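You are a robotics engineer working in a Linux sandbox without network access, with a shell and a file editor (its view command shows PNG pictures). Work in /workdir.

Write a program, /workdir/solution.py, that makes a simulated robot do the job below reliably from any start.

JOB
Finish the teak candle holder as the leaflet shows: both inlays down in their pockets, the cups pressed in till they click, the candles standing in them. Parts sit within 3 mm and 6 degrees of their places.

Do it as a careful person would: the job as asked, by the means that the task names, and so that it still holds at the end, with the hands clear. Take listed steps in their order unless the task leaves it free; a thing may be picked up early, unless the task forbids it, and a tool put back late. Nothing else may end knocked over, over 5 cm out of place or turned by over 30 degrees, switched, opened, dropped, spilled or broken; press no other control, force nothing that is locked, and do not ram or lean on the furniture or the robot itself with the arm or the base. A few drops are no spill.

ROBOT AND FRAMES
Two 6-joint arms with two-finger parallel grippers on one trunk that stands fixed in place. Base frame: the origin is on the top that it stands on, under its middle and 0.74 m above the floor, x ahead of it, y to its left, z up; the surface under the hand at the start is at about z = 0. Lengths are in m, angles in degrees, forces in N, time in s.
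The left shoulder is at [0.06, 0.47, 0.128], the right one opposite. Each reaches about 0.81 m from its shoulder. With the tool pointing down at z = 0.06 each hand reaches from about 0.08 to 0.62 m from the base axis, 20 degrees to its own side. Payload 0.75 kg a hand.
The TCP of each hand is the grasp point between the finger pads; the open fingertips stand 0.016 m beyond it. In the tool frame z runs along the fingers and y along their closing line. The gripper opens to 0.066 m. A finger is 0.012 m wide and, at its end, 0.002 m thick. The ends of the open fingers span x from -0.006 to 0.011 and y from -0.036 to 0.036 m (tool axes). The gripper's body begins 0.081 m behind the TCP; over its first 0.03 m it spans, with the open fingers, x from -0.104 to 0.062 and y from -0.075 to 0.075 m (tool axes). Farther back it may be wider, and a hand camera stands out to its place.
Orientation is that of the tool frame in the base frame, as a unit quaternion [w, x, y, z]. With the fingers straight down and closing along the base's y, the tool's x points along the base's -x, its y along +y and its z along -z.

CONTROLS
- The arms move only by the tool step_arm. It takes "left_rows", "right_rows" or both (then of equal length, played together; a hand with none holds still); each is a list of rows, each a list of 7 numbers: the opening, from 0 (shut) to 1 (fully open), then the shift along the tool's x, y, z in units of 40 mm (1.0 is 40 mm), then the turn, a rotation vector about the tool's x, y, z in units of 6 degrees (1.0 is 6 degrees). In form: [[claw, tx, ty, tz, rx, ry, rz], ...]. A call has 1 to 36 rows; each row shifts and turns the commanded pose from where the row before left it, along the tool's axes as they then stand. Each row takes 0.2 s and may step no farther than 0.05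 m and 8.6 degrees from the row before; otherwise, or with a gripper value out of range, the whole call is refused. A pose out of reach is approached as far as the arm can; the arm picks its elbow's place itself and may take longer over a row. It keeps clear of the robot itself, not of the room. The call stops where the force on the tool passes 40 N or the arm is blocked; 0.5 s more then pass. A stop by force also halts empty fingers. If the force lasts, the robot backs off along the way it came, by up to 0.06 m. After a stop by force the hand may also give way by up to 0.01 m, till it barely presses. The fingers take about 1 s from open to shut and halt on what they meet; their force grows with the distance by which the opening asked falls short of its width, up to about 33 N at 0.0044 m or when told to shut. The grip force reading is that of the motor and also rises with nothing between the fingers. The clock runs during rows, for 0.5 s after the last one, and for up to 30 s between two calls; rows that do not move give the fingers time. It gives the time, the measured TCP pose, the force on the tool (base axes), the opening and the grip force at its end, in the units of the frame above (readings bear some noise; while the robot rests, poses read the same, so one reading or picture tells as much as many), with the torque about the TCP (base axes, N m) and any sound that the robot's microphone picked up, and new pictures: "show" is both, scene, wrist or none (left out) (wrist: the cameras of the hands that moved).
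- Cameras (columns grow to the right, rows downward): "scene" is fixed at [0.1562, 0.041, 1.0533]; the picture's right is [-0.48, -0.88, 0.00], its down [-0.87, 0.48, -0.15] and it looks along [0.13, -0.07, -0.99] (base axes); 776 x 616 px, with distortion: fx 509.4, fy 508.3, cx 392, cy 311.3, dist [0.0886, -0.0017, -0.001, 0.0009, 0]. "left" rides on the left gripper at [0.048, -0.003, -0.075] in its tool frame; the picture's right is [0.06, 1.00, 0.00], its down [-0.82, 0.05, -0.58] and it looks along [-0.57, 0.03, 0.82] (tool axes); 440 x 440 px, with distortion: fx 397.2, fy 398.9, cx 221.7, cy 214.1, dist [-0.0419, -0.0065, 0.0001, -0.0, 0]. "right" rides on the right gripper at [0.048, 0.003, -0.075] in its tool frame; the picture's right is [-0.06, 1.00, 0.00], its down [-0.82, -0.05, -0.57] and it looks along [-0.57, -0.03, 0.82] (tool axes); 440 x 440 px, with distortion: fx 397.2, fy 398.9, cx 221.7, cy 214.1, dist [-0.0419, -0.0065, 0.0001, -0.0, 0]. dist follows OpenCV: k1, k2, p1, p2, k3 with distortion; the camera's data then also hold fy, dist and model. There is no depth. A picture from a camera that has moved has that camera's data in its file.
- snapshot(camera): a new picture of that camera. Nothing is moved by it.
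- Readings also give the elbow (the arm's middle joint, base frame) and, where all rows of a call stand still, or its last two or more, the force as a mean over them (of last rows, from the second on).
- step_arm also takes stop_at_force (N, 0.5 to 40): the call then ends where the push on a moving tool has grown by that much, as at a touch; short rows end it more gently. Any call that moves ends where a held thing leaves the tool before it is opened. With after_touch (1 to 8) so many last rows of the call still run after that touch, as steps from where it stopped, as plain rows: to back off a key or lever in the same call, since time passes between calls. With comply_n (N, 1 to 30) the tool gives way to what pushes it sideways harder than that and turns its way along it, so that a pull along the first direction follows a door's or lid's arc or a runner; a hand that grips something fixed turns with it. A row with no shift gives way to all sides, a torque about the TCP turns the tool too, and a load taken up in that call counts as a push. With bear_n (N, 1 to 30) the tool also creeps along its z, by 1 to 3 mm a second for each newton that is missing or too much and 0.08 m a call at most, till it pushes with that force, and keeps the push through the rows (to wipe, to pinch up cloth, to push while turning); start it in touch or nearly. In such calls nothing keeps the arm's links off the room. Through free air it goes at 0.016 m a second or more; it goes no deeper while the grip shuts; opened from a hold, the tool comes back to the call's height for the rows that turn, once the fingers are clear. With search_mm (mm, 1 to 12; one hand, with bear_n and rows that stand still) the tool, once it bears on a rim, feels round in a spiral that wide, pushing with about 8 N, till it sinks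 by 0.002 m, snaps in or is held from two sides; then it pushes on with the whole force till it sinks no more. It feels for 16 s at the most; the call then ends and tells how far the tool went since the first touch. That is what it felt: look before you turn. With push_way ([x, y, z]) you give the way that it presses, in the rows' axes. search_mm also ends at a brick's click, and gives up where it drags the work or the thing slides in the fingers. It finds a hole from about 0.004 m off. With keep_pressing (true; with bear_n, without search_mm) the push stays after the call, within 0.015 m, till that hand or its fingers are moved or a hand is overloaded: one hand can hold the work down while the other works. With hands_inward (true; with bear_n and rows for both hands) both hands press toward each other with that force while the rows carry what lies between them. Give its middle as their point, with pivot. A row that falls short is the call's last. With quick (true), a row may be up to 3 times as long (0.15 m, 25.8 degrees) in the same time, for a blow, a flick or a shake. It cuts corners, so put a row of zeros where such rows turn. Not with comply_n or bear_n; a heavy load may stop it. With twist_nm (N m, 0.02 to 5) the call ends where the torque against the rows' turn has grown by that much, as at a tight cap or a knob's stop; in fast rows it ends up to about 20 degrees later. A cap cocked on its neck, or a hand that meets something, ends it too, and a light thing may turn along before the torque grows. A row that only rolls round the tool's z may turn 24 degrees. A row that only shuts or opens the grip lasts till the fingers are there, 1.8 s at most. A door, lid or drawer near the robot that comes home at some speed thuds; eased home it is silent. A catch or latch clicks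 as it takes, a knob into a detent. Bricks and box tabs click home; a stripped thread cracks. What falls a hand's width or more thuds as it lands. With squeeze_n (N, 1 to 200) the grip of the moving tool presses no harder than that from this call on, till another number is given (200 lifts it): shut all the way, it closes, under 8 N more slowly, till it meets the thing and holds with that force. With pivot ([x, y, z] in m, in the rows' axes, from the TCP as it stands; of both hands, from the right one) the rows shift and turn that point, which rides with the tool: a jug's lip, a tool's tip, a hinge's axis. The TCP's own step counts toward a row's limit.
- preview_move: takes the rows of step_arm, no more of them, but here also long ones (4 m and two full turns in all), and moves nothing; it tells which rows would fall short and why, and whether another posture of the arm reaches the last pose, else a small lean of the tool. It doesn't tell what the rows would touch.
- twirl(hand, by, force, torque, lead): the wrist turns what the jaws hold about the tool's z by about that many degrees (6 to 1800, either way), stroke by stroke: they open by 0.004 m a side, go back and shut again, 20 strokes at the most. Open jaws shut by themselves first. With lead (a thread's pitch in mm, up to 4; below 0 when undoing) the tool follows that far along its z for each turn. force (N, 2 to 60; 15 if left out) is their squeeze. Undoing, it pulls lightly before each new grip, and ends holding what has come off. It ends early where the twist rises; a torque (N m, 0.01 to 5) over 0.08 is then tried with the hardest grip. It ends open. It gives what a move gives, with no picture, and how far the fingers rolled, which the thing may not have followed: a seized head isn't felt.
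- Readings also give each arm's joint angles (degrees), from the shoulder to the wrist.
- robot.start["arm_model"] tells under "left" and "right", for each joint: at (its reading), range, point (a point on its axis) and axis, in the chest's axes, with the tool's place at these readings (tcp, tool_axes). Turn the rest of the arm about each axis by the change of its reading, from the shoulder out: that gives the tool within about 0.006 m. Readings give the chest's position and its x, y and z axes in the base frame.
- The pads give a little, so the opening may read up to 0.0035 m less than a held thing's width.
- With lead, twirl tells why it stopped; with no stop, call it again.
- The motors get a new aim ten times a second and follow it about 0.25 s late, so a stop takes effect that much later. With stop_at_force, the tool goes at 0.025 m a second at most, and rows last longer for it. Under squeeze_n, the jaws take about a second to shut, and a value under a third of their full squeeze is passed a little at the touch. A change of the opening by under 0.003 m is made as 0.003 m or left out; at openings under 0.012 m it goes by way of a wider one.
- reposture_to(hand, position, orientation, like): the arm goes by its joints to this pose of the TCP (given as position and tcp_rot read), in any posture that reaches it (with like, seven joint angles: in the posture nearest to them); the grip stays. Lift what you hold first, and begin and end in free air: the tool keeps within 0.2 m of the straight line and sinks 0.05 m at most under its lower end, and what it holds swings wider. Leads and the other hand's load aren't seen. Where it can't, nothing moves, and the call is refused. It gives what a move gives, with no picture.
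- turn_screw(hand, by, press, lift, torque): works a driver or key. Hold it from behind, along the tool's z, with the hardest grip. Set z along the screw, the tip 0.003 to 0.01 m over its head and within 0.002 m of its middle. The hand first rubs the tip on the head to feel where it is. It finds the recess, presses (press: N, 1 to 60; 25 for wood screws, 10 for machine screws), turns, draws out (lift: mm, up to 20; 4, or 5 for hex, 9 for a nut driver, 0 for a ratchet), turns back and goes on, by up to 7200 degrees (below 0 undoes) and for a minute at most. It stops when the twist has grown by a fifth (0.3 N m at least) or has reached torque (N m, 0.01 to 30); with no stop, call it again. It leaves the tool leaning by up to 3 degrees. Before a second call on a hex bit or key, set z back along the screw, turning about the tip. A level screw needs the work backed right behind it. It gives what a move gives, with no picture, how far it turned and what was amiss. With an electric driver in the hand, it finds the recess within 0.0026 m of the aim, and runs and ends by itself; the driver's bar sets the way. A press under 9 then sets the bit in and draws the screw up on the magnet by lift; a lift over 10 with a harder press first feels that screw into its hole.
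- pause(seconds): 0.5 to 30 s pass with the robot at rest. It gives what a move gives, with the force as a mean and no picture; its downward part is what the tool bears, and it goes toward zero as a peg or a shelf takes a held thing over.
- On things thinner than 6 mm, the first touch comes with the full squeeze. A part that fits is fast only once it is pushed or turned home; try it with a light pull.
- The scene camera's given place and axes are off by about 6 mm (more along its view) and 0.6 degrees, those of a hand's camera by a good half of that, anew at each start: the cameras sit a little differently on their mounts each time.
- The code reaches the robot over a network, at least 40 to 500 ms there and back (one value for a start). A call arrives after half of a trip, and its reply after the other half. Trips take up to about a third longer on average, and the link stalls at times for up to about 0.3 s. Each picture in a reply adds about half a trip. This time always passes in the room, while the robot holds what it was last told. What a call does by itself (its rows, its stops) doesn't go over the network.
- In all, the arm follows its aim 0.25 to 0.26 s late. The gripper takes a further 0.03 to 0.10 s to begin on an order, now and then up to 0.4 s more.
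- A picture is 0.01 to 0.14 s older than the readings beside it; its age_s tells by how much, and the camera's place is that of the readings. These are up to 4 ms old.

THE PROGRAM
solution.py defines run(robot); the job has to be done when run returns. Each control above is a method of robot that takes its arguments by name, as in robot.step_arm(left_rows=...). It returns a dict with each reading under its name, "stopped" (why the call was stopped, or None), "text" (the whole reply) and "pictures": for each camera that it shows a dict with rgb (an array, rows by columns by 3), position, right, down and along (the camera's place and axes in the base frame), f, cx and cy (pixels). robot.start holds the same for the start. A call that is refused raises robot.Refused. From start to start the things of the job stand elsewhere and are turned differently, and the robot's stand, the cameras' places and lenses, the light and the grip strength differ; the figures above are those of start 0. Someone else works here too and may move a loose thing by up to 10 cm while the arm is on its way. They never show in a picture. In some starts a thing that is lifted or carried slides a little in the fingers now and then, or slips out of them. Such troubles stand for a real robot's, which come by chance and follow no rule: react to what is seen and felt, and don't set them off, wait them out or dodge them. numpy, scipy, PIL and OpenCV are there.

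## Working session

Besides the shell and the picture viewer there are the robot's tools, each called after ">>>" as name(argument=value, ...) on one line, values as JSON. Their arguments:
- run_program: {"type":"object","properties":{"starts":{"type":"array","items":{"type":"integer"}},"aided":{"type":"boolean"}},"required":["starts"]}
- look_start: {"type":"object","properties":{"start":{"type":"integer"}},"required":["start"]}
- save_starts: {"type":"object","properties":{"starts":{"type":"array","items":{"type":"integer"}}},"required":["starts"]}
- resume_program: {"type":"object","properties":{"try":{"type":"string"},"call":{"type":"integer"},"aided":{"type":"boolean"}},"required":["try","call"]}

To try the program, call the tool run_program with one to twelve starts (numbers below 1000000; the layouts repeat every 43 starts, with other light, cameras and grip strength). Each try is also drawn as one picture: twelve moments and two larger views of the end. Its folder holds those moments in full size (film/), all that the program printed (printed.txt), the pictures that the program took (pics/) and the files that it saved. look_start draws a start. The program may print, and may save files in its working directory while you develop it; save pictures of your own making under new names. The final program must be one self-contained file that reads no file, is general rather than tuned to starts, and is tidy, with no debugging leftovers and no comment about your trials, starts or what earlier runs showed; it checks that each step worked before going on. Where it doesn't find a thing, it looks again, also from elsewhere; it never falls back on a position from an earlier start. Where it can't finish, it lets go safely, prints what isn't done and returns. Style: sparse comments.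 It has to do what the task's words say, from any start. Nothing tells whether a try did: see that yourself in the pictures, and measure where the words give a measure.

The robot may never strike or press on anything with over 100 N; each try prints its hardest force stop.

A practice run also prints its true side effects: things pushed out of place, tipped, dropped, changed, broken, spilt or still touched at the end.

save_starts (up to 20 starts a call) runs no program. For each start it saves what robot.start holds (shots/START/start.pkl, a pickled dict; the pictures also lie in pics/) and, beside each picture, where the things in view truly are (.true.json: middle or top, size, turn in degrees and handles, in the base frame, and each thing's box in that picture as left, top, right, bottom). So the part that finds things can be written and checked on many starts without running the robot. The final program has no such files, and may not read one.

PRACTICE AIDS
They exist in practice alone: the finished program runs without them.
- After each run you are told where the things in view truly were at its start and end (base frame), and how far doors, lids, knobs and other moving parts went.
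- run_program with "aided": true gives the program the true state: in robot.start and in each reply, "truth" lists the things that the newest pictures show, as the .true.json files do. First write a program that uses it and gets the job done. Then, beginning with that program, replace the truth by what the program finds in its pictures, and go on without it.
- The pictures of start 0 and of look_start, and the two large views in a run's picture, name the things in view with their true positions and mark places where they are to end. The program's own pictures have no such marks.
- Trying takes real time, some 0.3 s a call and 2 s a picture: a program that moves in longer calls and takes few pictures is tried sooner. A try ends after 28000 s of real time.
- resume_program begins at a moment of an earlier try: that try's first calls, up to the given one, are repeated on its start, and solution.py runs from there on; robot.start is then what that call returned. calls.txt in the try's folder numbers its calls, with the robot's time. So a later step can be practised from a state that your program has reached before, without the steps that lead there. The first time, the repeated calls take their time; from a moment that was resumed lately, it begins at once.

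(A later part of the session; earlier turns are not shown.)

```bash
cd /workdir && cat src/b_vision.py
```

```text
# ---------------------------------------------------------------- pictures

# One finger's corners, y counted from its pad: two at the tip, four at the root.
FINGER = np.array([(8.3, 0, 15.7), (-1.4, 0, 15.4), (-26.6, 6.5, -60.2), (-26.6, 28, -60.2), (26.2, 28, -60.5),
                   (26.2, 6.5, -60.5), (8.3, 1, 15.7)]) * MM
OPPONENTS = np.array([[0.33, 0.34, 0.33], [1.2, -1.2, 0], [0.45, 0.45, -0.9]], np.float32)
DIRECTIONS = 12
MARGIN = 130


def sample(image, pixels):
    rows = pixels.reshape(len(pixels), -1, 2).astype(np.float32)
    values = cv2.remap(image, rows, None, cv2.INTER_LINEAR, borderMode=cv2.BORDER_REPLICATE)
    return values.reshape(pixels.shape[:-1] + image.shape[2:])


def camera_pose(picture):
    u, _, v = np.linalg.svd(np.array([picture['right'], picture['down'], picture['along']], float).T)
    return frame(u @ v, picture['position'])


def finger_corners(opening):
    corners = FINGER + [0, opening / 2, 0]
    return corners, corners * [1, -1, 1]


class View:
    def __init__(self, picture, pose):
        self.pose = pose
        self.focal = np.array([picture['f'], picture.get('fy', picture['f'])])
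        self.centre = np.array([picture['cx'], picture['cy']])
        self.dist = np.array(picture.get('dist', np.zeros(5)), float)
        self.rgb = picture['rgb'].astype(np.float32)
        self.size = np.array(self.rgb.shape[1::-1])
        self.image = cv2.GaussianBlur(self.rgb @ OPPONENTS.T, (0, 0), 0.9)
        self.light = cv2.GaussianBlur(self.image[..., 0], (0, 0), 5) + 14
        self.blind = np.zeros(self.light.shape, np.uint8)

    @property
    def eye(self):
        return self.pose[:3, 3]

    def project(self, points):
        points = carry(inv(self.pose), points)
        plane = points[..., :2] / np.maximum(points[..., 2:], MM)
        r2 = np.minimum((plane ** 2).sum(-1, keepdims=True), 1.2)
        return plane * (1 + r2 * (self.dist[0] + r2 * self.dist[1])) * self.focal + self.centre

    def rays(self, pixels):
        plane = bent = (np.asarray(pixels, float) - self.centre) / self.focal
        for _ in range(4):
            r2 = (plane ** 2).sum(-1, keepdims=True)
            plane = bent / (1 + r2 * (self.dist[0] + r2 * self.dist[1]))
        return np.concatenate([plane, np.ones_like(plane[..., :1])], -1) @ self.pose[:3, :3].T

    def ground(self, pixels, z):
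        """Where the pixels' rays reach the height z."""
        rays = self.rays(pixels)
        return self.eye + rays * (z - self.eye[2]) / np.minimum(rays[..., 2:], -0.05)

    def shows(self, pixels):
        inside = ((pixels > 2) & (pixels < self.size - 3)).all(-1)
        return inside & (sample(self.blind, np.clip(pixels, -9, 2000)) == 0)

    def silhouette(self, points):
        mask = np.zeros_like(self.blind)
        pixels = np.clip(self.project(points), -3000, 3000)
        return cv2.fillConvexPoly(mask, cv2.convexHull(np.round(pixels).astype(np.int32)), 1)

    def hide_fingers(self, tool, opening):
        left, right = (self.silhouette(carry(tool, corners)) for corners in finger_corners(opening))
        self.blind = cv2.dilate(left | right, np.ones((9, 9), np.uint8))

    @cached_property
    def halved(self):
        (f, fy), (cx, cy) = self.focal / 2, self.centre / 2 - 0.25
        rgb = cv2.resize(self.rgb, None, fx=0.5, fy=0.5, interpolation=cv2.INTER_AREA)
        view = View(dict(rgb=rgb, f=f, fy=fy, cx=cx, cy=cy, dist=self.dist), self.pose)
        view.blind = np.ascontiguousarray(self.blind[::2, ::2])
        return view

    @cached_property
    def room(self):
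        """Each pixel's distance from the picture's border and the fingers."""
        return cv2.distanceTransform(np.pad(1 - self.blind, 1), cv2.DIST_L2, 3)[1:-1, 1:-1]

    @cached_property
    def evidence(self):
        """How much each pixel looks like each material. The tint does not change with the light's warmth."""
        red, green, blue = np.moveaxis(np.log(cv2.GaussianBlur(self.rgb, (0, 0), 1.8) + 4), -1, 0)
        tint = red - 1.68 * green + 0.68 * blue
        bare = (self.blind == 0) & (tint > -0.14) & (tint < 0.06)
        if bare.sum() > 5000:
            tint = tint - np.clip(np.percentile(tint[bare], 65), -0.05, 0.04)
        width = int(np.clip(0.012 * self.focal[0] / norm(self.ground(self.centre, 0.02) - self.eye), 8, 35)) * 2 + 1

        def contrast(values, scale):
            usual = np.median(values[bare]) if bare.any() else 0
            small = np.clip(128 + 40 * np.where(bare, values - usual, 0)[::4, ::4] / scale, 0, 255).astype(np.uint8)
            around = cv2.resize(cv2.medianBlur(small, width).astype(np.float32), tuple(map(int, self.size)))
            return (values - usual) / scale - (around - 128) / 40

        bright, paler, bluer = contrast(green, 0.35), contrast(-tint, 0.05), contrast(blue - green, 0.1)
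        yellow = np.clip((-tint - 0.11) / 0.06, 0, 1)
        plain = (cv2.dilate(yellow, np.ones((7, 7))) < 0.9) & (tint < 0.05)
        maps = {'slab': (tint - 0.03) / 0.05, 'cup': yellow * (red > green - 0.01),
                'short candle': yellow * (red < green - 0.01),
                'inlay': plain * (0.7 * np.minimum(paler, 1.1) + 0.4 * np.clip(bright, -0.2, 1) * (bluer < 0.3)),
                'middling candle': plain * (bluer - 0.3), 'tall candle': plain * np.minimum(bright, 1.8 + bluer)}
        return {name: np.clip(values, 0, 1).astype(np.float32) for name, values in maps.items()}

    @cached_property
    def edge_maps(self):
        """For each direction of the normal, how much of an edge lies at or next to each pixel."""
        gx, gy = (cv2.Sobel(self.image, cv2.CV_32F, *d, scale=1 / 8) / self.light[..., None] for d in ((1, 0), (0, 1)))
        xx, xy, yy = ((a * b).sum(-1) for a, b in ((gx, gx), (gx, gy), (gy, gy)))
        maps = []
        for a in np.arange(DIRECTIONS) * np.pi / DIRECTIONS:
            across = np.maximum(np.cos(a) ** 2 * xx + np.sin(2 * a) * xy + np.sin(a) ** 2 * yy, 0)
            strength = np.maximum(np.sqrt(across) - np.sqrt(np.maximum(xx + yy - across, 0)), 0)
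            strength = cv2.GaussianBlur(saturate(strength).astype(np.float32), (0, 0), 1.0)
            maps.append(np.pad(np.where(self.blind, 0, strength - 0.2), MARGIN).astype(np.float32))
        return np.array(maps)


def saturate(strength):
    return strength ** 2 / (strength ** 2 + 0.025 ** 2)


def hidden(points, eye, thing, own=False):
    """Which points the thing hides from the eye."""
    rays = unit(eye - points)
    if own:
        steps = np.array([0.6, 1.2, 2, 3, 4.5, 6.5, 9, 12, 15, 19, 24, 30, 38]) * MM + np.zeros((len(points), 1))
        slack = -0.2 * MM
    else:
        nearest = ((thing.centre - points) * rays).sum(1, keepdims=True)
        steps = np.clip(nearest + np.linspace(-1, 1, 25) * thing.shape.span, 0, norm(eye - points, axis=1)[:, None])
        slack = np.minimum(0.1 * steps - 0.3 * MM, 2 * MM)
    return (thing.distance(points[:, None] + rays[:, None] * steps[..., None]) < slack).any(1)


def visible_edges(view, thing, others):
    """The thing's edge rows that nothing hides, in its own frame."""
    edges = thing.shape.edges(carry(inv(thing.pose), view.eye))
    points = carry(thing.pose, edges[:, :3])
    seen = ~hidden(points, view.eye, thing, own=True)
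    for other in others:
        if segment_distance(other.centre, thing.centre, view.eye) < thing.shape.span + other.shape.span:
            seen &= ~hidden(points, view.eye, other)
    return edges[seen]


def trace(view, pose, edges):
    """Pixels and unit normals of edge rows."""
    pixels = view.project(carry(pose, edges[:, :3]))
    along = unit(view.project(carry(pose, edges[:, :3] + 1e-4 * edges[:, 3:6])) - pixels)
    return pixels, along[:, ::-1] * [1, -1]


def slide(view, thing, others, reach, level=True):
    """Shifts the thing in the picture, by up to reach pixels, to where its edges match best."""
    edges = visible_edges(view, thing, others)
    pixels, normals = trace(view, thing.pose, edges)
    reach = int(min(reach, MARGIN // 2 - 1))
    near = ((pixels > -reach) & (pixels < view.size + reach)).all(1)
    if near.sum() < 8:
        return -1.0, thing.pose
    bins = np.round(np.arctan2(normals[:, 1], normals[:, 0]) / np.pi * DIRECTIONS).astype(int) % DIRECTIONS
    total = np.zeros((2 * reach + 1, 2 * reach + 1), np.float32)
    for (u, v), k in zip(np.round(pixels[near]).astype(int) + MARGIN, bins[near]):
        total += view.edge_maps[k, v - reach:v + reach + 1, u - reach:u + reach + 1]
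    v, u = np.unravel_index(total.argmax(), total.shape)
    middle = carry(thing.pose, edges[near, :3].mean(0))
    pixel = view.project(middle) + [u - reach, v - reach]
    if level:
        goal = view.ground(pixel, middle[2])
    else:
        goal = view.eye + view.rays(pixel) * ((middle - view.eye) @ view.pose[:3, 2])
    return total.max() / (near.sum() + 20), shift(*goal - middle) @ thing.pose


Fit = namedtuple('Fit', 'pose score count covariance')


def fit(view, thing, others, spread, anchor=None, start=None, reaches=(6, 4, 3, 2, 2)):
    """Refines the thing's pose on the picture's edges.

    The pose it has is the prior, with the spread (six figures) about the anchor frame. The score is
    the share of its visible edges that the picture bears out.
    """
    anchor = shift(*thing.centre) if anchor is None else anchor
    local = inv(anchor) @ thing.pose
    step = np.zeros(6) if start is None else to_step(inv(anchor) @ start @ inv(local))
    prior = np.diag(np.asarray(spread, float) ** -2)
    for reach in reaches:
        moved = anchor @ to_frame(step)
        edges = visible_edges(view, Thing(thing.name, thing.shape, moved @ local), others)
        if len(edges) >= 8:
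            edges = edges[view.shows(view.project(carry(moved @ local, edges[:, :3])))]
        if len(edges) < 8:
            return Fit(thing.pose, 0.0, 0, inv(prior))
        pixels, normals = trace(view, moved @ local, edges)
        offsets, strength = nearest_edges(view, pixels, normals, reach)
        points = carry(moved @ local, edges[:, :3])
        pull = np.stack([((view.project(points + 1e-5 * axis) - pixels) * normals).sum(1) / 1e-5
                         for axis in anchor[:3, :3].T], 1)
        slopes = np.hstack([pull, np.cross((points - moved[:3, 3]) @ anchor[:3, :3], pull)])
        trust = strength * (edges[:, 6] if edges.shape[1] > 6 else 1)
        change = np.zeros(6)
        for _ in range(4):
            weights = trust / (1 + ((offsets - slopes @ change) / (0.3 * reach)) ** 2) ** 2
            information = slopes.T * weights @ slopes + prior
            change = np.linalg.solve(information, slopes.T @ (weights * offsets) - prior @ step)
        step = np.r_[step[:3] + change[:3],
                     (Rotation.from_rotvec(change[3:]) * Rotation.from_rotvec(step[3:])).as_rotvec()]
    support = strength * np.exp(-((offsets - slopes @ change) / 1.3) ** 2)
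    return Fit(anchor @ to_frame(step) @ local, support.mean(), len(edges), inv(information))


def locate(view, thing, others, guesses, reach, spread, level=True, anchor=None, tries=3, loose=False):
    """Tries the guessed poses all over reach pixels and returns the best fit.

    With loose, the prior is the guess rather than the pose that the thing has.
    """
    coarse = view.halved if reach > 28 else view
    reach *= coarse.focal[0] / view.focal[0]
    slid = [slide(coarse, Thing(thing.name, thing.shape, guess), others, reach, level) for guess in guesses]
    fits = []
    for _, pose in sorted(slid, key=lambda found: -found[0])[:tries]:
        prior = Thing(thing.name, thing.shape, pose) if loose else thing
        rough = fit(coarse, prior, others, spread, anchor, pose, reaches=(6, 4, 3))
        fits.append(fit(view, prior, others, spread, anchor, rough.pose, reaches=(3, 2, 2)))
    return max(fits, key=explained)


def explained(found):
    return (found.score - 0.3) * found.count / (found.count + 80)


def nearest_edges(view, pixels, normals, reach):
    """Along each normal, the offset and the strength of the likeliest edge."""
    s = np.arange(-reach - 1, reach + 1.1, 0.5)
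    line = pixels[:, None] + normals[:, None] * s[:, None]
    side = 1.3 * normals[:, None, ::-1] * [1, -1]
    profile = (sample(view.image, line - side) + sample(view.image, line) + sample(view.image, line + side)) / 3
    slope = norm(profile[:, 2:] - profile[:, :-2], axis=-1) / sample(view.light, pixels)[:, None]
    before, here, after = slope[:, :-2], slope[:, 1:-1], slope[:, 2:]
    peak = (here >= before) & (here > after) & view.shows(line[:, 2:-2])
    offsets = s[2:-2] + 0.25 * (before - after) / np.minimum(before - 2 * here + after, -1e-9)
    best = np.where(peak, saturate(here) * here ** 0.25 * np.exp(-(s[2:-2] / reach) ** 2), 0).argmax(1)
    rows = np.arange(len(pixels)), best
    return np.where(peak, offsets, 0)[rows], (saturate(here) * peak)[rows]


class Fingers:
    """The edges of both fingers that the hand's camera sees against the room."""
    middle, span = np.zeros(3), 0.08

    def __init__(self, opening):
        self.lines = np.vstack([segment(a, a + (b - a) * share, count) for c in finger_corners(opening)
                                for a, b, share, count in ((c[0], c[1], 1, 10), (c[1], c[2], 0.7, 24),
                                                           (c[6], c[4], 0.4, 20))])

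    def distance(self, points):
        return np.ones(points.shape[:-1])

    def edges(self, eye):
        return self.lines


def find_mount(picture, tool, opening):
    """The camera's true place on the hand, from where it sees the fingers."""
    mount = inv(tool) @ camera_pose(picture)
    guesses = [shift(*mount[:3, 2] * depth) for depth in np.arange(-11, 11.1, 1.25) * MM]
    found = locate(View(picture, mount), Thing('fingers', Fingers(opening), np.eye(4)), [], guesses, 55,
                   [3 * MM] * 3 + [0.35 * DEG] * 3, False, mount)
    return inv(found.pose) @ mount, found.score


# ---------------------------------------------------------------- finding things

CELL = 3 * MM
TOP = np.stack(np.meshgrid(np.arange(0.03, 0.58, CELL), np.arange(-0.6, 0.58, CELL), 0, indexing='ij'), -1)[:, :, 0]


def from_above(view, image, levels):
    """The image laid on the top at each height; NaN where it is out of sight."""
    pixels = [np.clip(view.project(TOP + z * UP), -9, 2000) for z in levels]
    return np.array([np.where(view.shows(p), sample(image, p), np.nan) for p in pixels])


def peak(scores):
    index = np.unravel_index(scores.argmax(), scores.shape)
    return scores[index], TOP[index]


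def spot_slab(view):
    """The likeliest pose of the slab by its teak footprint, and the share of the footprint that shows."""
    layers = from_above(view, view.evidence['slab'], [0.025, 0.06, SLAB_Z - 4 * MM])
    footprint = np.where(np.isnan(layers[-1]), 0, 2 * np.nan_to_num(layers, nan=1).min(0) - 1).astype(np.float32)
    offsets = np.stack(np.meshgrid(*[np.arange(-48, 49) * CELL] * 2, 0, indexing='ij'), -1)[:, :, 0]
    found = []
    for yaw in np.arange(0, 180, 3) * DEG:
        inside = (SLAB.distance(carry(turn('z', -yaw), offsets - 0.01 * UP)) < 0).astype(np.float32)
        share, place = peak(cv2.filter2D(footprint, -1, inside / inside.sum(), borderType=cv2.BORDER_CONSTANT))
        found.append((shift(*place + SLAB_Z * UP) @ turn('z', yaw), share))
    return max(found, key=lambda f: f[1])


def stances(name, lying):
    """Ways in which a part can rest: how odd each is, and its poses with the middle over the origin."""
    shape = SHAPES[name]
    halves, circle = np.arange(0, 180, 12) * DEG, np.arange(0, 360, 15) * DEG
    if name == 'inlay':
        leaning = [turn(axis, a * DEG) for axis in 'xy' for a in (-18, 18)]
        ways = [(0, [np.eye(4)], halves, 12), (0.04, leaning, halves, 13), (0.04, [turn('y', np.pi / 2)], halves, 10),
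                (0.12, [turn('x', np.pi / 2)], halves, 24)]
    elif name == 'cup':
        ways = [(0, [np.eye(4)], [0], 18.5), (0.04, [turn('y', 77 * DEG)], circle, 15),
                (0.08, [turn('y', 102 * DEG)], circle, 15), (0.1, [turn('y', np.pi)], [0], 18.5)]
    elif lying:
        ways = [(0, [turn('y', np.pi / 2)], np.arange(0, 360, 6) * DEG, 11)]
    else:
        ways = [(0, [np.eye(4)], [0], shape.height / 2 / MM)]
    return [(odd, [shift(z=(6 + z) * MM) @ turn('z', a) @ tip @ shift(*-shape.middle) for a in yaws for tip in tips])
            for odd, tips, yaws, z in ways]


def agreement(view, thing, usable):
    """How much more the thing's outline holds of its material than a band round it does."""
    inside = view.silhouette(carry(thing.pose, thing.shape.hull))
    band = (cv2.dilate(inside, np.ones((15, 15))) > cv2.dilate(inside, np.ones((5, 5)))) & usable
    inside = (inside > 0) & usable
    if inside.sum() < 150 or band.sum() < 50:
        return 0.0
    return view.evidence[thing.name][inside].mean() - view.evidence[thing.name][band].mean()


def free_pixels(view, things):
    taken = view.blind.copy()
    for thing in things:
        if thing.name != 'rack' and carry(inv(view.pose), thing.centre)[2] > 0.03:
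            grown = 17 if thing.name in CANDLES else 1
            taken |= cv2.dilate(view.silhouette(carry(thing.pose, thing.shape.hull)), np.ones((grown, grown)))
    return taken == 0


def identify(view, name, place, others, lying=False):
    """The part's best stance near the place, with its merit."""
    shape, usable = SHAPES[name], free_pixels(view, others)
    reach = (0.07 if lying else 0.016) * view.focal[0] / norm(place - view.eye)
    outward = unit((place - view.eye) * [1, 1, 0])
    tilt = {'inlay': 5, 'cup': 4}.get(name, 1.5) * DEG
    best, merit = None, 0
    for odd, poses in stances(name, lying):
        steps = np.arange(-4, 5) * 0.012 if name in CANDLES else [-0.008, 0, 0.008]
        guesses = [shift(*place + outward * d) @ pose for pose in poses for d in (steps if len(poses) == 1 else [0])]
        found = locate(view, Thing(name, shape, guesses[0]), others, guesses, reach,
                       [0.01, 0.01, 4 * MM, tilt, tilt, 0.2], loose=True)
        thing = Thing(name, shape, found.pose)
        whole = found.count / max(len(visible_edges(view, thing, [])), 1)
        match = agreement(view, thing, usable)
        value = explained(found) + 0.3 * match - odd
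        if found.score > 0.45 and match > 0.2 and value > merit:
            best, merit = thing if whole > 0.6 else None, value
    return best, merit


def discover(view, name, others, lying=False):
    """All parts of this name that the view shows, besides the others."""
    shape, found = SHAPES[name], []
    standing = name in CANDLES and not lying
    levels = np.linspace(0.045, shape.height - 0.01, 6) if standing else [0.024]
    layers = from_above(view, view.evidence[name] * free_pixels(view, others), levels)
    scores = np.nan_to_num(layers, nan=0.2).mean(0).astype(np.float32)
    scores = cv2.GaussianBlur(scores, (0, 0), 1.0 if standing else 2.4)
    distance = norm(TOP - view.eye, axis=-1)
    scores[(distance > min(0.56, 1.9 * view.eye[2])) | (room_distance(TOP + 0.04 * UP) < 0.005)] = 0
    if standing:
        scores[norm((TOP - view.eye)[..., :2], axis=-1) < 0.05] = 0
    for _ in range(4):
        score, place = peak(scores)
        if score < 0.36:
            break
        thing, merit = identify(view, name, place, others + [t for t, _ in found], lying)
        scores[norm(TOP - place, axis=-1) < 0.022] = 0
        if thing and merit > (0.38 if name in CANDLES else 0.34):
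            found.append((thing, merit))
            covered = cv2.dilate(view.silhouette(carry(thing.pose, shape.hull)), np.ones((9, 9)))
            scores[np.nan_to_num(from_above(view, covered, levels)).max(0) > 0] = 0
    return sorted(found, key=lambda f: -f[1])[:1 if name in CANDLES else 3]
```

```bash
cd /workdir && cat src/c_arm.py
```

```text
# ---------------------------------------------------------------- arms

FULL_OPENING = 66 * MM
TIP = shift(3 * MM, 0, 15.7 * MM)
# Balls (x, y, z, radius) that cover one finger, y counted from its pad, and the rest of the hand.
FINGER_BALLS = np.array([
    (-2, 1, 15.5, 1), (7, 1, 15.5, 1), (-3, 3.5, 6, 3), (8, 3.5, 6, 3), (-6, 7, -6, 5), (10.5, 7, -6, 5),
    (-10, 12, -20, 8), (13, 12, -20, 8), (-19, 18, -42, 12), (0, 18, -42, 12), (21, 18, -42, 12),
    (-12, 19, -64, 13), (12, 19, -64, 13)]) * MM
HAND_BALLS = np.array(
    [(x, y, -88, 15) for x in (-9, 9) for y in range(-66, 67, 22)]
    + [(x, y, z, r) for x, z, r in ((-102, -117, 21), (-78, -127, 17)) for y in (-14, 14)]
    + [(52, 0, -85, 13), (32, 0, -88, 8), (-13, 0, -116, 30), (-30, 0, -97, 12), (-55, 0, -127, 14),
       (0, 0, -155, 36), (0, 0, -200, 42)]) * MM
JOINT_LOW = np.array([-110, -95, 24, -120, 12, -168]) * DEG
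JOINT_HIGH = np.array([110, 66, 165, 120, 121, 168]) * DEG
SAFE_HEIGHT = SLAB_Z + 35 * MM
STICTION = np.array([0.30, 0.65, 0.5, 0.2, 0.2, 0.3]) * DEG
STIFFNESS = np.array([45.0, 260.0, 220.0, 10.0, 37.0, 10.0])


def hand_balls(opening):
    finger = FINGER_BALLS + [0, opening / 2, 0, 0]
    return np.vstack([finger, finger * [1, -1, 1, 1], HAND_BALLS])


class Arm:
    """Kinematics and motion of one arm. Joint angles and poses are the true ones as far as they are known."""

    def __init__(self, robot, side):
        self.robot, self.side, self.sign = robot, side, 1 if side == 'left' else -1
        model = robot.start['arm_model'][side]
        points = np.array(model['point'])
        self.shoulder = points[1] + robot.start['chest position']
        self.upper, self.fore = norm(points[3] - points[1]), norm(points[5] - points[3])
        self.hand = norm(model['tcp'] - points[5])
        self.crank = np.arcsin(60 * MM / self.upper)
        self.error = np.zeros(9)
        self.reply = robot.start
        self.command = self.read_pose()
        self.sag, self.lead = np.zeros(6), np.zeros(6)
        self.claw = 1.0
        self.mount, _ = find_mount(robot.start['pictures'][side], self.command, self.opening)
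        self.template = View(robot.start['pictures'][side], self.mount)
        self.template.hide_fingers(np.eye(4), FULL_OPENING)
        self.held = self.in_hand = None
        self.sightings = 0.0

    def tool(self, q):
        """Tool frames and elbow points."""
        az, lift, bend, roll, pitch, spin = np.moveaxis(q, -1, 0)
        elbow = shift(*self.shoulder) @ turn('z', az) @ turn('y', lift + self.crank) @ shift(z=self.upper)
        wrist = elbow @ turn('y', bend - self.crank) @ shift(z=self.fore)
        return wrist @ turn('z', roll) @ turn('y', pitch) @ turn('z', spin) @ shift(z=self.hand), elbow[..., :3, 3]

    def solve(self, poses):
        w = poses[..., :3, 3] - self.hand * poses[..., :3, 2] - self.shoulder
        az, out = np.arctan2(w[..., 1], w[..., 0]), np.hypot(w[..., 0], w[..., 1])
        cosine = (out ** 2 + w[..., 2] ** 2 - self.upper ** 2 - self.fore ** 2) / (2 * self.upper * self.fore)
        bend = np.arccos(np.clip(cosine, -1, 1))
        lift = np.arctan2(out, w[..., 2]) - np.arctan2(self.fore * np.sin(bend), self.upper + self.fore * np.cos(bend))
        m = turn('y', -lift - bend) @ turn('z', -az) @ poses
        return np.stack([az, lift - self.crank, bend + self.crank, np.arctan2(m[..., 1, 2], m[..., 0, 2]),
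                         np.arccos(np.clip(m[..., 2, 2], -1, 1)), np.arctan2(m[..., 2, 1], -m[..., 2, 0])], -1)

    def joints_for(self, poses):
        return self.solve(shift(*-self.error[6:]) @ poses)

    def pose_at(self, q):
        return shift(*self.error[6:]) @ self.tool(q)[0]

    def jacobian(self, q):
        poses = self.tool(q + 1e-5 * np.vstack([np.zeros(6), np.eye(6)]))[0]
        turns = Rotation.from_matrix(poses[1:, :3, :3] @ poses[0, :3, :3].T).as_rotvec()
        return np.hstack([poses[1:, :3, 3] - poses[0, :3, 3], turns]).T / 1e-5

    def reading(self, name):
        return self.reply[f'{self.side}_{name}']

    def read_pose(self):
        w, x, y, z = self.reading('tcp_rot')
        return frame(Rotation.from_quat([x, y, z, w]).as_matrix(), self.reading('position'))

    @property
    def q(self):
        return self.solve(self.read_pose()) + self.error[:6]

    @property
    def pose(self):
        return self.pose_at(self.q)

    @property
    def opening(self):
        return self.reading('opening')

    @property
    def load(self):
        """The held part as a list of things."""
        return [] if self.held is None else [Thing(self.held.name, self.held.shape, self.pose @ self.in_hand)]

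    def view(self):
        """The hand camera's picture of this moment."""
        if self.side not in self.reply['pictures']:
            self.send([self.command], look=True)
        view = View(self.reply['pictures'][self.side], self.pose @ self.mount)
        view.hide_fingers(self.pose, self.opening)
        return view

    def send(self, commands, look=False, **options):
        """Plays commanded poses, one a row."""
        rows = []
        for command in commands:
            step = to_step(inv(self.command) @ command)
            parts = int(max(norm(step[:3]) / 0.048, norm(step[3:]) / (8.4 * DEG))) + 1
            start = self.command
            for k in range(1, parts + 1):
                goal = start @ to_frame(step * k / parts)
                part = to_step(inv(self.command) @ goal)
                rows.append([float(v) for v in (self.claw, *part[:3] / 0.04, *part[3:] / (6 * DEG))])
                self.command = goal
        for first in range(0, len(rows), 36):
            if look and first + 36 >= len(rows):
                options['show'] = 'wrist'
            self.reply = self.robot.step_arm(**{f'{self.side}_rows': rows[first:first + 36]}, **options)
            if self.reply['stopped']:
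                reason = self.reply['stopped']
                self.take_over(reason)
                raise Trouble(f'the {self.side} arm was stopped: {reason}')

    def take_over(self, reason):
        """Sets the commanded pose anew after a stop."""
        self.command, self.lead = self.read_pose(), np.zeros(6)
        if 'now the measured one' in reason:
            return
        self.command = self.tool(self.solve(self.command) + self.sag)[0]
        x, y, z, w = Rotation.from_matrix(self.command[:3, :3]).as_quat().tolist()
        try:
            self.reply = self.robot.reposture_to(hand=self.side, position=self.command[:3, 3].tolist(),
                                                 orientation=[w, x, y, z], like=self.reading('joint angles'))
        except self.robot.Refused:
            pass

    def follow(self, path, look=False, free=True, extra=()):
        """Goes through the joint angles, leading each joint by its stiction so that it does arrive."""
        start = last = self.q
        commands = []
        for q in path:
            moving = np.abs(q - last) > 0.03 * DEG
            self.lead = np.where(moving, np.sign(q - last) * STICTION, self.lead)
            last = np.where(moving, q, last)
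            commands.append(q - self.error[:6] + self.sag + self.lead)
        commands += [commands[-1] + more for more in extra]
        self.send(self.tool(np.array(commands))[0], look)
        if free:
            moved = np.abs(self.q - start) > 0.25 * DEG
            self.sag = self.sag + np.where(moved, 0.7, 0.3) * np.clip(path[-1] - self.q, -1.2 * DEG, 1.2 * DEG)

    def line(self, goal, pace=0.015):
        start = self.pose
        step = to_step(inv(start) @ goal)
        count = int(max(norm(step[:3]) / pace, norm(step[3:]) / (5 * DEG))) + 1
        shares = np.r_[np.arange(1, count + 1) / (count + 0.4), 1] if count > 1 else [1.0]
        return self.joints_for(np.array([start @ to_frame(step * s) for s in shares]))

    def glide(self, goal, pace=0.015, **options):
        self.follow(self.line(goal, pace), **options)

    def travel(self, corners, look=False):
        """Follows straight joint moves between the corners, easing in and out."""
        fine = np.vstack([np.linspace(a, b, 60) for a, b in zip(corners, corners[1:])])
        poses = self.tool(fine)[0]
        turns = Rotation.from_matrix(np.swapaxes(poses[:-1, :3, :3], 1, 2) @ poses[1:, :3, :3]).magnitude()
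        effort = np.max([norm(np.diff(poses[:, :3, 3], axis=0), axis=1) / 0.036, turns / (7.8 * DEG),
                         np.abs(np.diff(fine, axis=0)).max(1) / (11 * DEG)], axis=0)
        clock = np.r_[0, np.cumsum(effort + 1e-9)]
        count = int(clock[-1]) + 3
        speeds = np.minimum(1, np.minimum(np.arange(1, count + 1) / 2, np.arange(count, 0, -1) ** 1.5 / 5))
        times = np.cumsum(speeds) / speeds.sum() * clock[-1]
        self.follow(np.stack([np.interp(times, clock, joint) for joint in fine.T], 1), look)

    def grip(self, opening, look=False):
        self.claw = float(np.clip(opening / FULL_OPENING, 0, 1))
        self.send([self.command], look)


def room_distance(points):
    """Distance to the top, the space of the leaflet behind the board, the side wall and the camera mast."""
    x, y, z = np.moveaxis(points, -1, 0)
    leaflet = np.maximum(0.86 * (0.545 - x) + 0.51 * z, np.minimum(z - 0.275, 0.74 - x))
    return np.min([z, leaflet, y + 0.57, np.hypot(x, y) - 0.05], axis=0)


def clearance(arm, q, things, balls, body=False):
    """Least distance from the balls on the tool (and from the arm, with body) to everything else."""
    poses, elbows = arm.tool(q)
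    poses = shift(*arm.error[6:]) @ poses
    points, radii = carry(poses, balls[:, :3]), balls[:, 3]
    least = np.full(len(q), 1.0)
    if body:
        own = np.minimum(segment_distance(points, arm.shoulder, elbows[:, None]) - 0.045,
                         segment_distance(points, arm.shoulder, arm.shoulder * [1, 1, 0]) - 0.075)
        foot = np.maximum(norm(points[..., :2] - arm.shoulder[:2], axis=-1) - 0.115, points[..., 2] - 0.03)
        parked = 0.38 + arm.sign * points[..., 1]
        least = (np.min([own, foot, parked], axis=0) - radii).min(1)
        wrists = poses[:, :3, 3] - arm.hand * poses[:, :3, 2]
        forearm = wrists[:, None] + (elbows - wrists)[:, None] * np.linspace(0.15, 1, 6)[:, None]
        crank = carry(turn('z', q[:, 0]) @ turn('y', q[:, 1]), arm.upper * UP[None]) + arm.shoulder
        points, radii = np.concatenate([points, forearm, crank], 1), np.r_[radii, np.full(6, 0.04), 0.05]
    least = np.minimum(least, (room_distance(points) - radii).min(1))
    for thing in things:
        near = norm(points - thing.centre, axis=-1) < thing.shape.span + radii + 0.04
        if near.any():
            gaps = np.ones(near.shape)
            gaps[near] = thing.distance(points[near])
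            least = np.minimum(least, (gaps - radii).min(1))
    return least


def in_range(q):
    return ((q > JOINT_LOW) & (q < JOINT_HIGH)).all(-1)


def find_route(arm, goal, things, rng):
    """Corners of a clear joint path to the goal: straight if possible, else by way of random postures."""
    start = arm.q
    balls = hand_balls(max(arm.opening, arm.claw * FULL_OPENING))
    if arm.held is not None:
        load = arm.held.shape.balls
        balls = np.vstack([balls, np.c_[carry(arm.in_hand, load[:, :3]), load[:, 3] + 4 * MM]])
    weights = np.array([0.5, 0.5, 0.35, 0.15, 0.2, 0.1])
    ends = np.array([start, goal])
    tight = clearance(arm, ends, things, balls, True) - 2 * MM

    def length(a, b):
        return norm((a - b) * weights, axis=-1)

    def clear(a, b):
        q = np.linspace(a, b, int(length(a, b) / 0.008) + 2)
        needed = np.minimum(0.03, (tight + 0.2 * length(q[:, None], ends)).min(1))
        return all((clearance(arm, q[k::3], things, balls, True) >= needed[k::3]).all()
                   for k in range(min(3, len(q))))

    poses = arm.pose_at(ends)
    rises = np.maximum(0, SAFE_HEIGHT - (carry(poses, balls[:, :3])[..., 2] - balls[:, 3]).min(1))
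    over = [start, *arm.joints_for(shift(z=rises) @ poses), goal]
    if norm((poses[0] - poses[1])[:2, 3]) > 0.1 and in_range(np.array(over[1:3])).all():
        if all(clear(a, b) for a, b in zip(over, over[1:])):
            return over
    if clear(start, goal):
        return [start, goal]
    for spread in (0.15, 0.3, 0.5):
        trees = []
        for end in ends:
            pose = arm.pose_at(end)
            backs, ups = grid([0, 0.03, 0.06], [0, 0.03, 0.06, 0.1, 0.15, 0.2])
            near = arm.joints_for(shift(z=ups) @ pose @ shift(z=-backs))
            near = np.vstack([near, near[rng.integers(len(near), size=30)] + rng.normal(0, spread, (30, 6))])
            near = np.clip(near, np.minimum(JOINT_LOW, end), np.maximum(JOINT_HIGH, end))
            trees.append([q for q in near if clear(end, q)])
        pairs = sorted(itertools.product(*trees),
                       key=lambda p: length(start, p[0]) + length(p[0], p[1]) + length(p[1], goal))
        for a, b in pairs[:400]:
            if clear(a, b):
                return [start, a, b, goal]
    raise Trouble(f'no clear way for the {arm.side} arm')
```

```bash
cd /workdir && cat src/d_scene.py
```

```text
# ---------------------------------------------------------------- what stands where

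JOINT_DOUBT = np.array([0.8, 0.8, 0.9, 2.6, 2.0, 2.0]) * DEG
JOINT_PLAY = np.array([0.15, 0.2, 0.25, 0.35, 0.45, 0.35]) * DEG
PLACES = TOP[16:-18:7, 30:-28:7].reshape(-1, 3)
SOUGHT_AT = {'slab': [0.05, SLAB_Z], 'part': [0.025], 'candle': [0.03, 0.17]}


def kind_of(name):
    return 'candle' if name in CANDLES else 'slab' if name == 'slab' else 'part'


def bump(centre, width):
    return np.exp(-0.5 * (norm((PLACES - centre)[:, :2], axis=1) / width) ** 2)


def canonical(thing):
    """Of the poses that look alike, the one with the top up and, for a turned part, with a level y axis."""
    pose, axis = thing.pose, thing.pose[:3, 2]
    if thing.shape is INLAY:
        outward = np.array([-1, 0, 0]) if thing.centre[0] < 0.2 else np.array([0, thing.centre[1], 0])
        flipped = axis[2] < -0.5 or (axis[2] < 0.5 and axis @ outward < 0)
        return pose @ about(INLAY.middle, turn('y', np.pi)) if flipped else pose
    return shift(*pose[:3, 3]) @ turn('z', np.arctan2(axis[1], axis[0])) @ turn('y', lean(pose))


def nearest_copy(shape, pose, reference):
    """Of the poses that look alike, the one that is turned least from the reference."""
    if shape is INLAY:
        copies = [pose] + [pose @ about(INLAY.middle, turn(axis, np.pi)) for axis in 'xyz']
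        return max(copies, key=lambda copy: np.trace(copy[:3, :3].T @ reference[:3, :3]))
    between = pose[:3, :3].T @ reference[:3, :3]
    return pose @ turn('z', np.arctan2(between[1, 0] - between[0, 1], between[0, 0] + between[1, 1]))


class Assembly:
    """The slab and the parts in it, with the edges that one view can show."""
    middle, span, distance = SLAB.middle, SLAB.span, SLAB.distance

    def __init__(self, view, slab, seated):
        rows = [visible_edges(view, slab, seated)]
        for thing in seated:
            edges = visible_edges(view, thing, [slab] + [t for t in seated if t is not thing])
            weight = 0.05 if thing.name in CANDLES else 0.4
            rows.append(np.c_[carry(thing.seat, edges[:, :3]), edges[:, 3:] @ thing.seat[:3, :3].T,
                              np.full(len(edges), weight)])
        self.lines = np.vstack(rows)

    def edges(self, eye):
        return self.lines


class Scene:
    """Keeps the things' poses, and a Kalman filter over both arms' reading errors and the slab's place."""

    def __init__(self, robot):
        self.arms = [Arm(robot, side) for side in ('left', 'right')]
        self.slab = self.rack = None
        self.loose, self.fitted = [], []
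        doubt = np.r_[JOINT_DOUBT, [2 * MM] * 3]
        self.covariance = np.diag(np.r_[doubt, doubt, 0, 0, 0] ** 2)
        self.rng = np.random.default_rng(0)
        self.outstanding = {**dict.fromkeys(CANDLES, 1), 'cup': 3, 'inlay': 2}
        self.unseen = {'slab': bump([0.34, 0, 0], 0.15), 'part': 0.1 + (PLACES[:, 1] > -0.2),
                       'candle': 0.05 + bump([0.36, -0.3, 0], 0.1)}
        self.stations = [self.list_stations(arm) for arm in self.arms]
        self.parked = set()

    def things(self, *but):
        known = [self.slab, self.rack] + self.loose + self.fitted
        return [t for t in known if t is not None and t not in but]

    def set_slab(self, pose):
        self.slab = Thing('slab', SLAB, pose)
        self.covariance[18:] = self.covariance[:, 18:] = 0
        self.covariance[18:, 18:] = np.diag([0.02, 0.02, 4 * DEG]) ** 2

    def sight_slab(self, view, load=(), doubt=1.0):
        """The fit of the slab with all that sits in it, and the frame that its covariance is about; or None."""
        seated = [t for t in self.things() if t.seat is not None]
        others = self.things(self.slab, *seated) + list(load)
        holder = Thing('slab', Assembly(view, self.slab, seated), self.slab.pose)
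        edges = visible_edges(view, holder, others)
        points = carry(holder.pose, edges[edges[:, 6] > 0.2, :3])
        if len(points):
            points = points[view.shows(view.project(points))]
        if len(points) < 20 or view.eye[2] < SLAB_Z + 0.03:
            return None
        middle = points.mean(0)
        ray = middle - view.eye
        steps = np.arange(-2, 3) if doubt > 0.5 else np.arange(-1, 2)
        turns, scales = grid(steps * 2 * DEG * doubt, steps * 0.02)
        guesses = [shift(*ray * s) @ about(middle, turn('z', a)) @ holder.pose for a, s in zip(turns, scales)]
        found = locate(view, holder, others, guesses, 0.035 * doubt * view.focal[0] / norm(ray),
                       doubt * np.array([0.02] * 3 + [4 * DEG] * 3), False, shift(*middle))
        return (found, shift(*middle)) if found.score > 0.45 and found.count > 35 else None

    def calibrate(self, arm, found, anchor):
        first, q = 9 * self.arms.index(arm), arm.q
        slab = self.slab.pose

        def change(state):
            tool = shift(*state[first + 6:first + 9]) @ arm.pose_at(q + state[first:first + 6])
            moved = shift(*state[18:20]) @ slab @ turn('z', state[20])
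            return to_step(inv(anchor) @ arm.pose_at(q) @ inv(tool) @ moved @ inv(slab) @ anchor)

        slopes = np.array([change(1e-5 * row) / 1e-5 for row in np.eye(21)]).T
        joints = slopes[:, first:first + 6]
        noise = 4 * found.covariance + joints * JOINT_PLAY ** 2 @ joints.T + np.diag([MM / 2] * 3 + [DEG / 5] * 3) ** 2
        miss = to_step(inv(anchor) @ found.pose @ inv(slab) @ anchor)
        spread = inv(slopes @ self.covariance @ slopes.T + noise)
        surprise = np.sqrt(miss @ spread @ miss)
        if surprise < 8:
            gain = self.covariance @ slopes.T @ spread
            state = gain @ miss
            self.covariance = (np.eye(21) - gain @ slopes) @ self.covariance
            for k, each in enumerate(self.arms):
                each.error = each.error + state[9 * k:9 * k + 9]
            self.place_slab(shift(*state[18:20]) @ slab @ turn('z', state[20]))
        return surprise < 8

    def place_slab(self, pose):
        self.slab.pose = pose
        for thing in self.things():
            if thing.seat is not None:
                thing.pose = pose @ thing.seat

    def go(self, arm, q, look=False):
        """Takes the arm to these joint angles, with the other one out of the way."""
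        for other in self.arms:
            if other is not arm:
                self.park(other)
        self.parked.discard(arm)
        arm.travel(find_route(arm, q, self.things(), self.rng), look)

    def park(self, arm):
        if arm not in self.parked:
            q = arm.joints_for(shift(0.25, 0.48 * arm.sign, 0.27) @ facing(0, 0))
            arm.travel(find_route(arm, q, self.things(), self.rng))
            self.parked.add(arm)

    def look(self, arm, names=None):
        """Takes in the hand camera's picture: the slab first, then the loose parts."""
        view = arm.view()
        if self.slab is None:
            self.find_slab(view)
        if self.slab is not None:
            sighting = self.sight_slab(view, arm.load, 1 if arm.sightings < 1 else 0.4)
            if sighting and self.calibrate(arm, *sighting):
                arm.sightings += sighting[0].count / 300
                view = arm.view()
            if arm.sightings >= 0.6:
                self.take_stock(view, self.outstanding if names is None else names)
        return view

    def find_slab(self, view):
        pose, share = spot_slab(view)
        self.unseen['slab'] *= np.where(self.covered(view, np.eye(4)[None], 'slab')[0], 0.2, 1)
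        if share > 0.15:
            self.unseen['slab'] += share * bump(pose[:3, 3], 0.07)
        if share > 0.66:
            self.set_slab(pose if pose[1, 0] < 0 else pose @ turn('z', np.pi))
            sighting = self.sight_slab(view)
            if sighting is None or sighting[0].score < 0.6:
                self.slab = None

    def track(self, view, thing, reach):
        """Refits a resting part."""
        ray = thing.centre - view.eye
        guesses = [shift(*unit(ray) * depth) @ thing.pose for depth in np.linspace(-0.6, 0.6, 5) * reach]
        tilt = (1.5 if lean(thing.pose) < 6 * DEG else 3) * DEG
        found = locate(view, thing, self.things(thing), guesses, reach * view.focal[0] / norm(ray),
                       [reach, reach, min(reach / 3, 3 * MM), tilt, tilt, 4 * DEG], level=False)
        pose = nearest_copy(thing.shape, found.pose, thing.pose)
        return pose if found.score > 0.45 and found.count > 25 else None

    def take_stock(self, view, names):
        for name in names:
            if not self.outstanding[name]:
                continue
            known = [t for t in self.loose if t.name == name]
            others = self.things(*known)
            found = discover(view, name, others)
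            if name in CANDLES and not found and not known and self.rack is not None:
                found = discover(view, name, others, lying=True)
            for thing, merit in found:
                twins = [t for t in known if name in CANDLES or norm(t.centre - thing.centre) < 0.027]
                known = [t for t in known if t not in twins]
                self.loose = [t for t in self.loose if t not in twins[1:]] + [thing] * (not twins)
                rank = merit - norm(thing.centre - view.eye)
                if not twins or rank > twins[0].rank - 0.05:
                    kept = twins[0] if twins else thing
                    kept.pose, kept.rank = canonical(thing), rank
            for thing in known:
                if name not in CANDLES and self.is_gone(view, thing):
                    self.lose(thing)
        if names is self.outstanding:
            for kind in ('part', 'candle'):
                self.unseen[kind] *= np.where(self.covered(view, np.eye(4)[None], kind)[0], 0.15, 1)
        candles = [t for t in self.loose if t.name in CANDLES and lean(t.pose) < 10 * DEG]
        if len(candles) == 3:
            feet = np.array([t.pose[:3, 3] for t in candles])
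            along = np.linalg.svd(feet - feet.mean(0))[2][0]
            pose = shift(*feet.mean(0)[:2], BOARD_Z + 2 * RACK.half[2]) @ turn('z', np.arctan2(along[1], along[0]))
            self.rack = Thing('rack', RACK, pose)

    def is_gone(self, view, thing):
        pixel, distance = view.project(thing.centre[None]), norm(thing.centre - view.eye)
        if distance > min(0.45, 1.7 * view.eye[2]) or not view.shows(pixel)[0]:
            return False
        around = view.silhouette(thing.centre + 1.5 * (carry(thing.pose, thing.shape.hull) - thing.centre)) > 0
        return (view.room[around].min() > 1 and (view.evidence[thing.name][around] > 0.5).mean() < 0.04
                and not any(hidden(thing.centre[None], view.eye, other)[0] for other in self.things(thing)))

    def lose(self, thing):
        """Forgets a part and marks its surroundings for a new search."""
        self.loose = [t for t in self.loose if t is not thing]
        kind = kind_of(thing.name)
        self.unseen[kind] = np.maximum(self.unseen[kind], 0.05 + 3 * bump(thing.centre, 0.08))

    def covered(self, view, motions, kind):
        """For the view moved by each motion, the places that it shows well."""
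        good = np.ones((len(motions), len(PLACES)), bool)
        eyes = carry(motions, view.eye[None])
        for z in SOUGHT_AT[kind]:
            points = PLACES + z * UP
            pixels = np.clip(view.project(carry(inv(motions), points)), -9, 2000)
            distance = norm(points - eyes, axis=-1)
            good &= sample(view.room, pixels) > 0.022 * view.focal[0] / distance
            good &= distance < np.minimum(0.5, 1.7 * (eyes[..., 2] - z) + z)
            if kind == 'candle':
                good &= norm((points - eyes)[..., :2], axis=-1) > 0.07
            if kind != 'slab' and self.slab is not None and z < SLAB_Z:
                crossing = points + (eyes - points) * (SLAB_Z - z) / (eyes[..., 2:] - z)
                good &= self.slab.distance((points + crossing) / 2) > 0.015
                good &= self.slab.distance(crossing) > 0.015
        return good

    @staticmethod
    def list_stations(arm):
        x, y, azimuth, tilt = grid([0.14, 0.22, 0.3, 0.38], np.arange(-0.08, 0.45, 0.085) * arm.sign,
                                   np.arange(-150, 151, 30) * DEG, np.array([-26, -10, 8]) * DEG)
        q = arm.joints_for(shift(x, y, 0.27) @ facing(azimuth, tilt))
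        return q[in_range(q)]

    def search(self, kind, done, arms=None, views=14):
        """Looks from one station after another, where most of what is still unseen will show."""
        for _ in range(views):
            if done():
                return True
            options = []
            for arm, q in zip(self.arms, self.stations):
                if arms and arm not in arms:
                    continue
                shown = self.covered(arm.template, arm.pose_at(q), kind) @ self.unseen[kind]
                effort = 0.06 * np.abs(q - arm.q).max(1) + 0.1 * (arm in self.parked)
                worth = shown / self.unseen[kind].sum() / (1 + 2 * effort)
                for k in np.argsort(-worth)[:25]:
                    if clearance(arm, q[k][None], self.things(), hand_balls(FULL_OPENING), True)[0] > 0.025:
                        options.append((worth[k], arm, k))
                        break
            _, arm, k = max(options, key=lambda option: option[0])
            index = self.arms.index(arm)
            q = self.stations[index][k]
            self.stations[index] = np.delete(self.stations[index], k, 0)
            self.go(arm, q, look=True)
            self.look(arm)
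        return done()

    def peer(self, point, arms, near=None, distance=0.21, but=()):
        """Brings a hand camera to a clear view of the point from above, if possible near these joint angles."""
        azimuth, tilt, away = grid(np.arange(0, 360, 15) * DEG, np.arange(-45, 16, 10) * DEG,
                                   distance + np.array([0, 0.03, 0.07]))
        things, options = self.things(), []
        for arm in arms:
            tools = facing(azimuth, tilt)
            rays = tools[:, :3, :3] @ unit(arm.template.rays(arm.template.centre + [0, 20]))
            eyes = point - rays * away[:, None]
            tools[:, :3, 3] = eyes - tools[:, :3, :3] @ arm.mount[:3, 3]
            q = arm.joints_for(tools)
            cost = (np.abs(q - (arm.q if near is None else near)) @ [1, 1, 1, 0.4, 0.4, 0.25] + 12 * (away - distance)
                    + 3 * np.abs(np.arccos(-rays[:, 2]) - 27 * DEG) + (arm in self.parked))
            for k in np.argsort(np.where(in_range(q), cost, np.inf))[:in_range(q).sum()]:
                around = point + 0.02 * ring(1, 0, 6)[:, :3]
                if clearance(arm, q[k][None], things, hand_balls(FULL_OPENING), True)[0] > 0.02:
                    covers = np.mean([hidden(around, eyes[k], t).mean() for t in self.things(*but)]) * len(things)
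                    options.append((cost[k] + 6 * covers, arm, q[k]))
                    if not covers:
                        break
        if not options:
            raise Trouble('no place to look from')
        _, arm, q = min(options, key=lambda option: option[0])
        self.go(arm, q, look=True)
        return arm

    def find(self, name, count=1):
        if not self.search(kind_of(name), lambda: sum(t.name == name for t in self.loose) >= count):
            raise Trouble(f'no {name} found')

    def survey(self):
        """Finds the slab, gauges both arms against it, and then finds the parts."""
        for arm in self.arms[::-1] + self.arms[1:]:
            if not arm.sightings:
                self.look(arm)
        if not self.search('slab', lambda: self.slab is not None):
            raise Trouble('no slab found')
        for arm in self.arms[::-1]:
            def gauged():
                self.unseen['slab'] = 1e-3 + bump(self.slab.centre, 0.06)
                return arm.sightings > 1.5

            self.search('slab', gauged, [arm], views=4)
        for name, count in self.outstanding.items():
            self.search(kind_of(name), lambda: sum(t.name == name for t in self.loose) >= count, views=6)
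```

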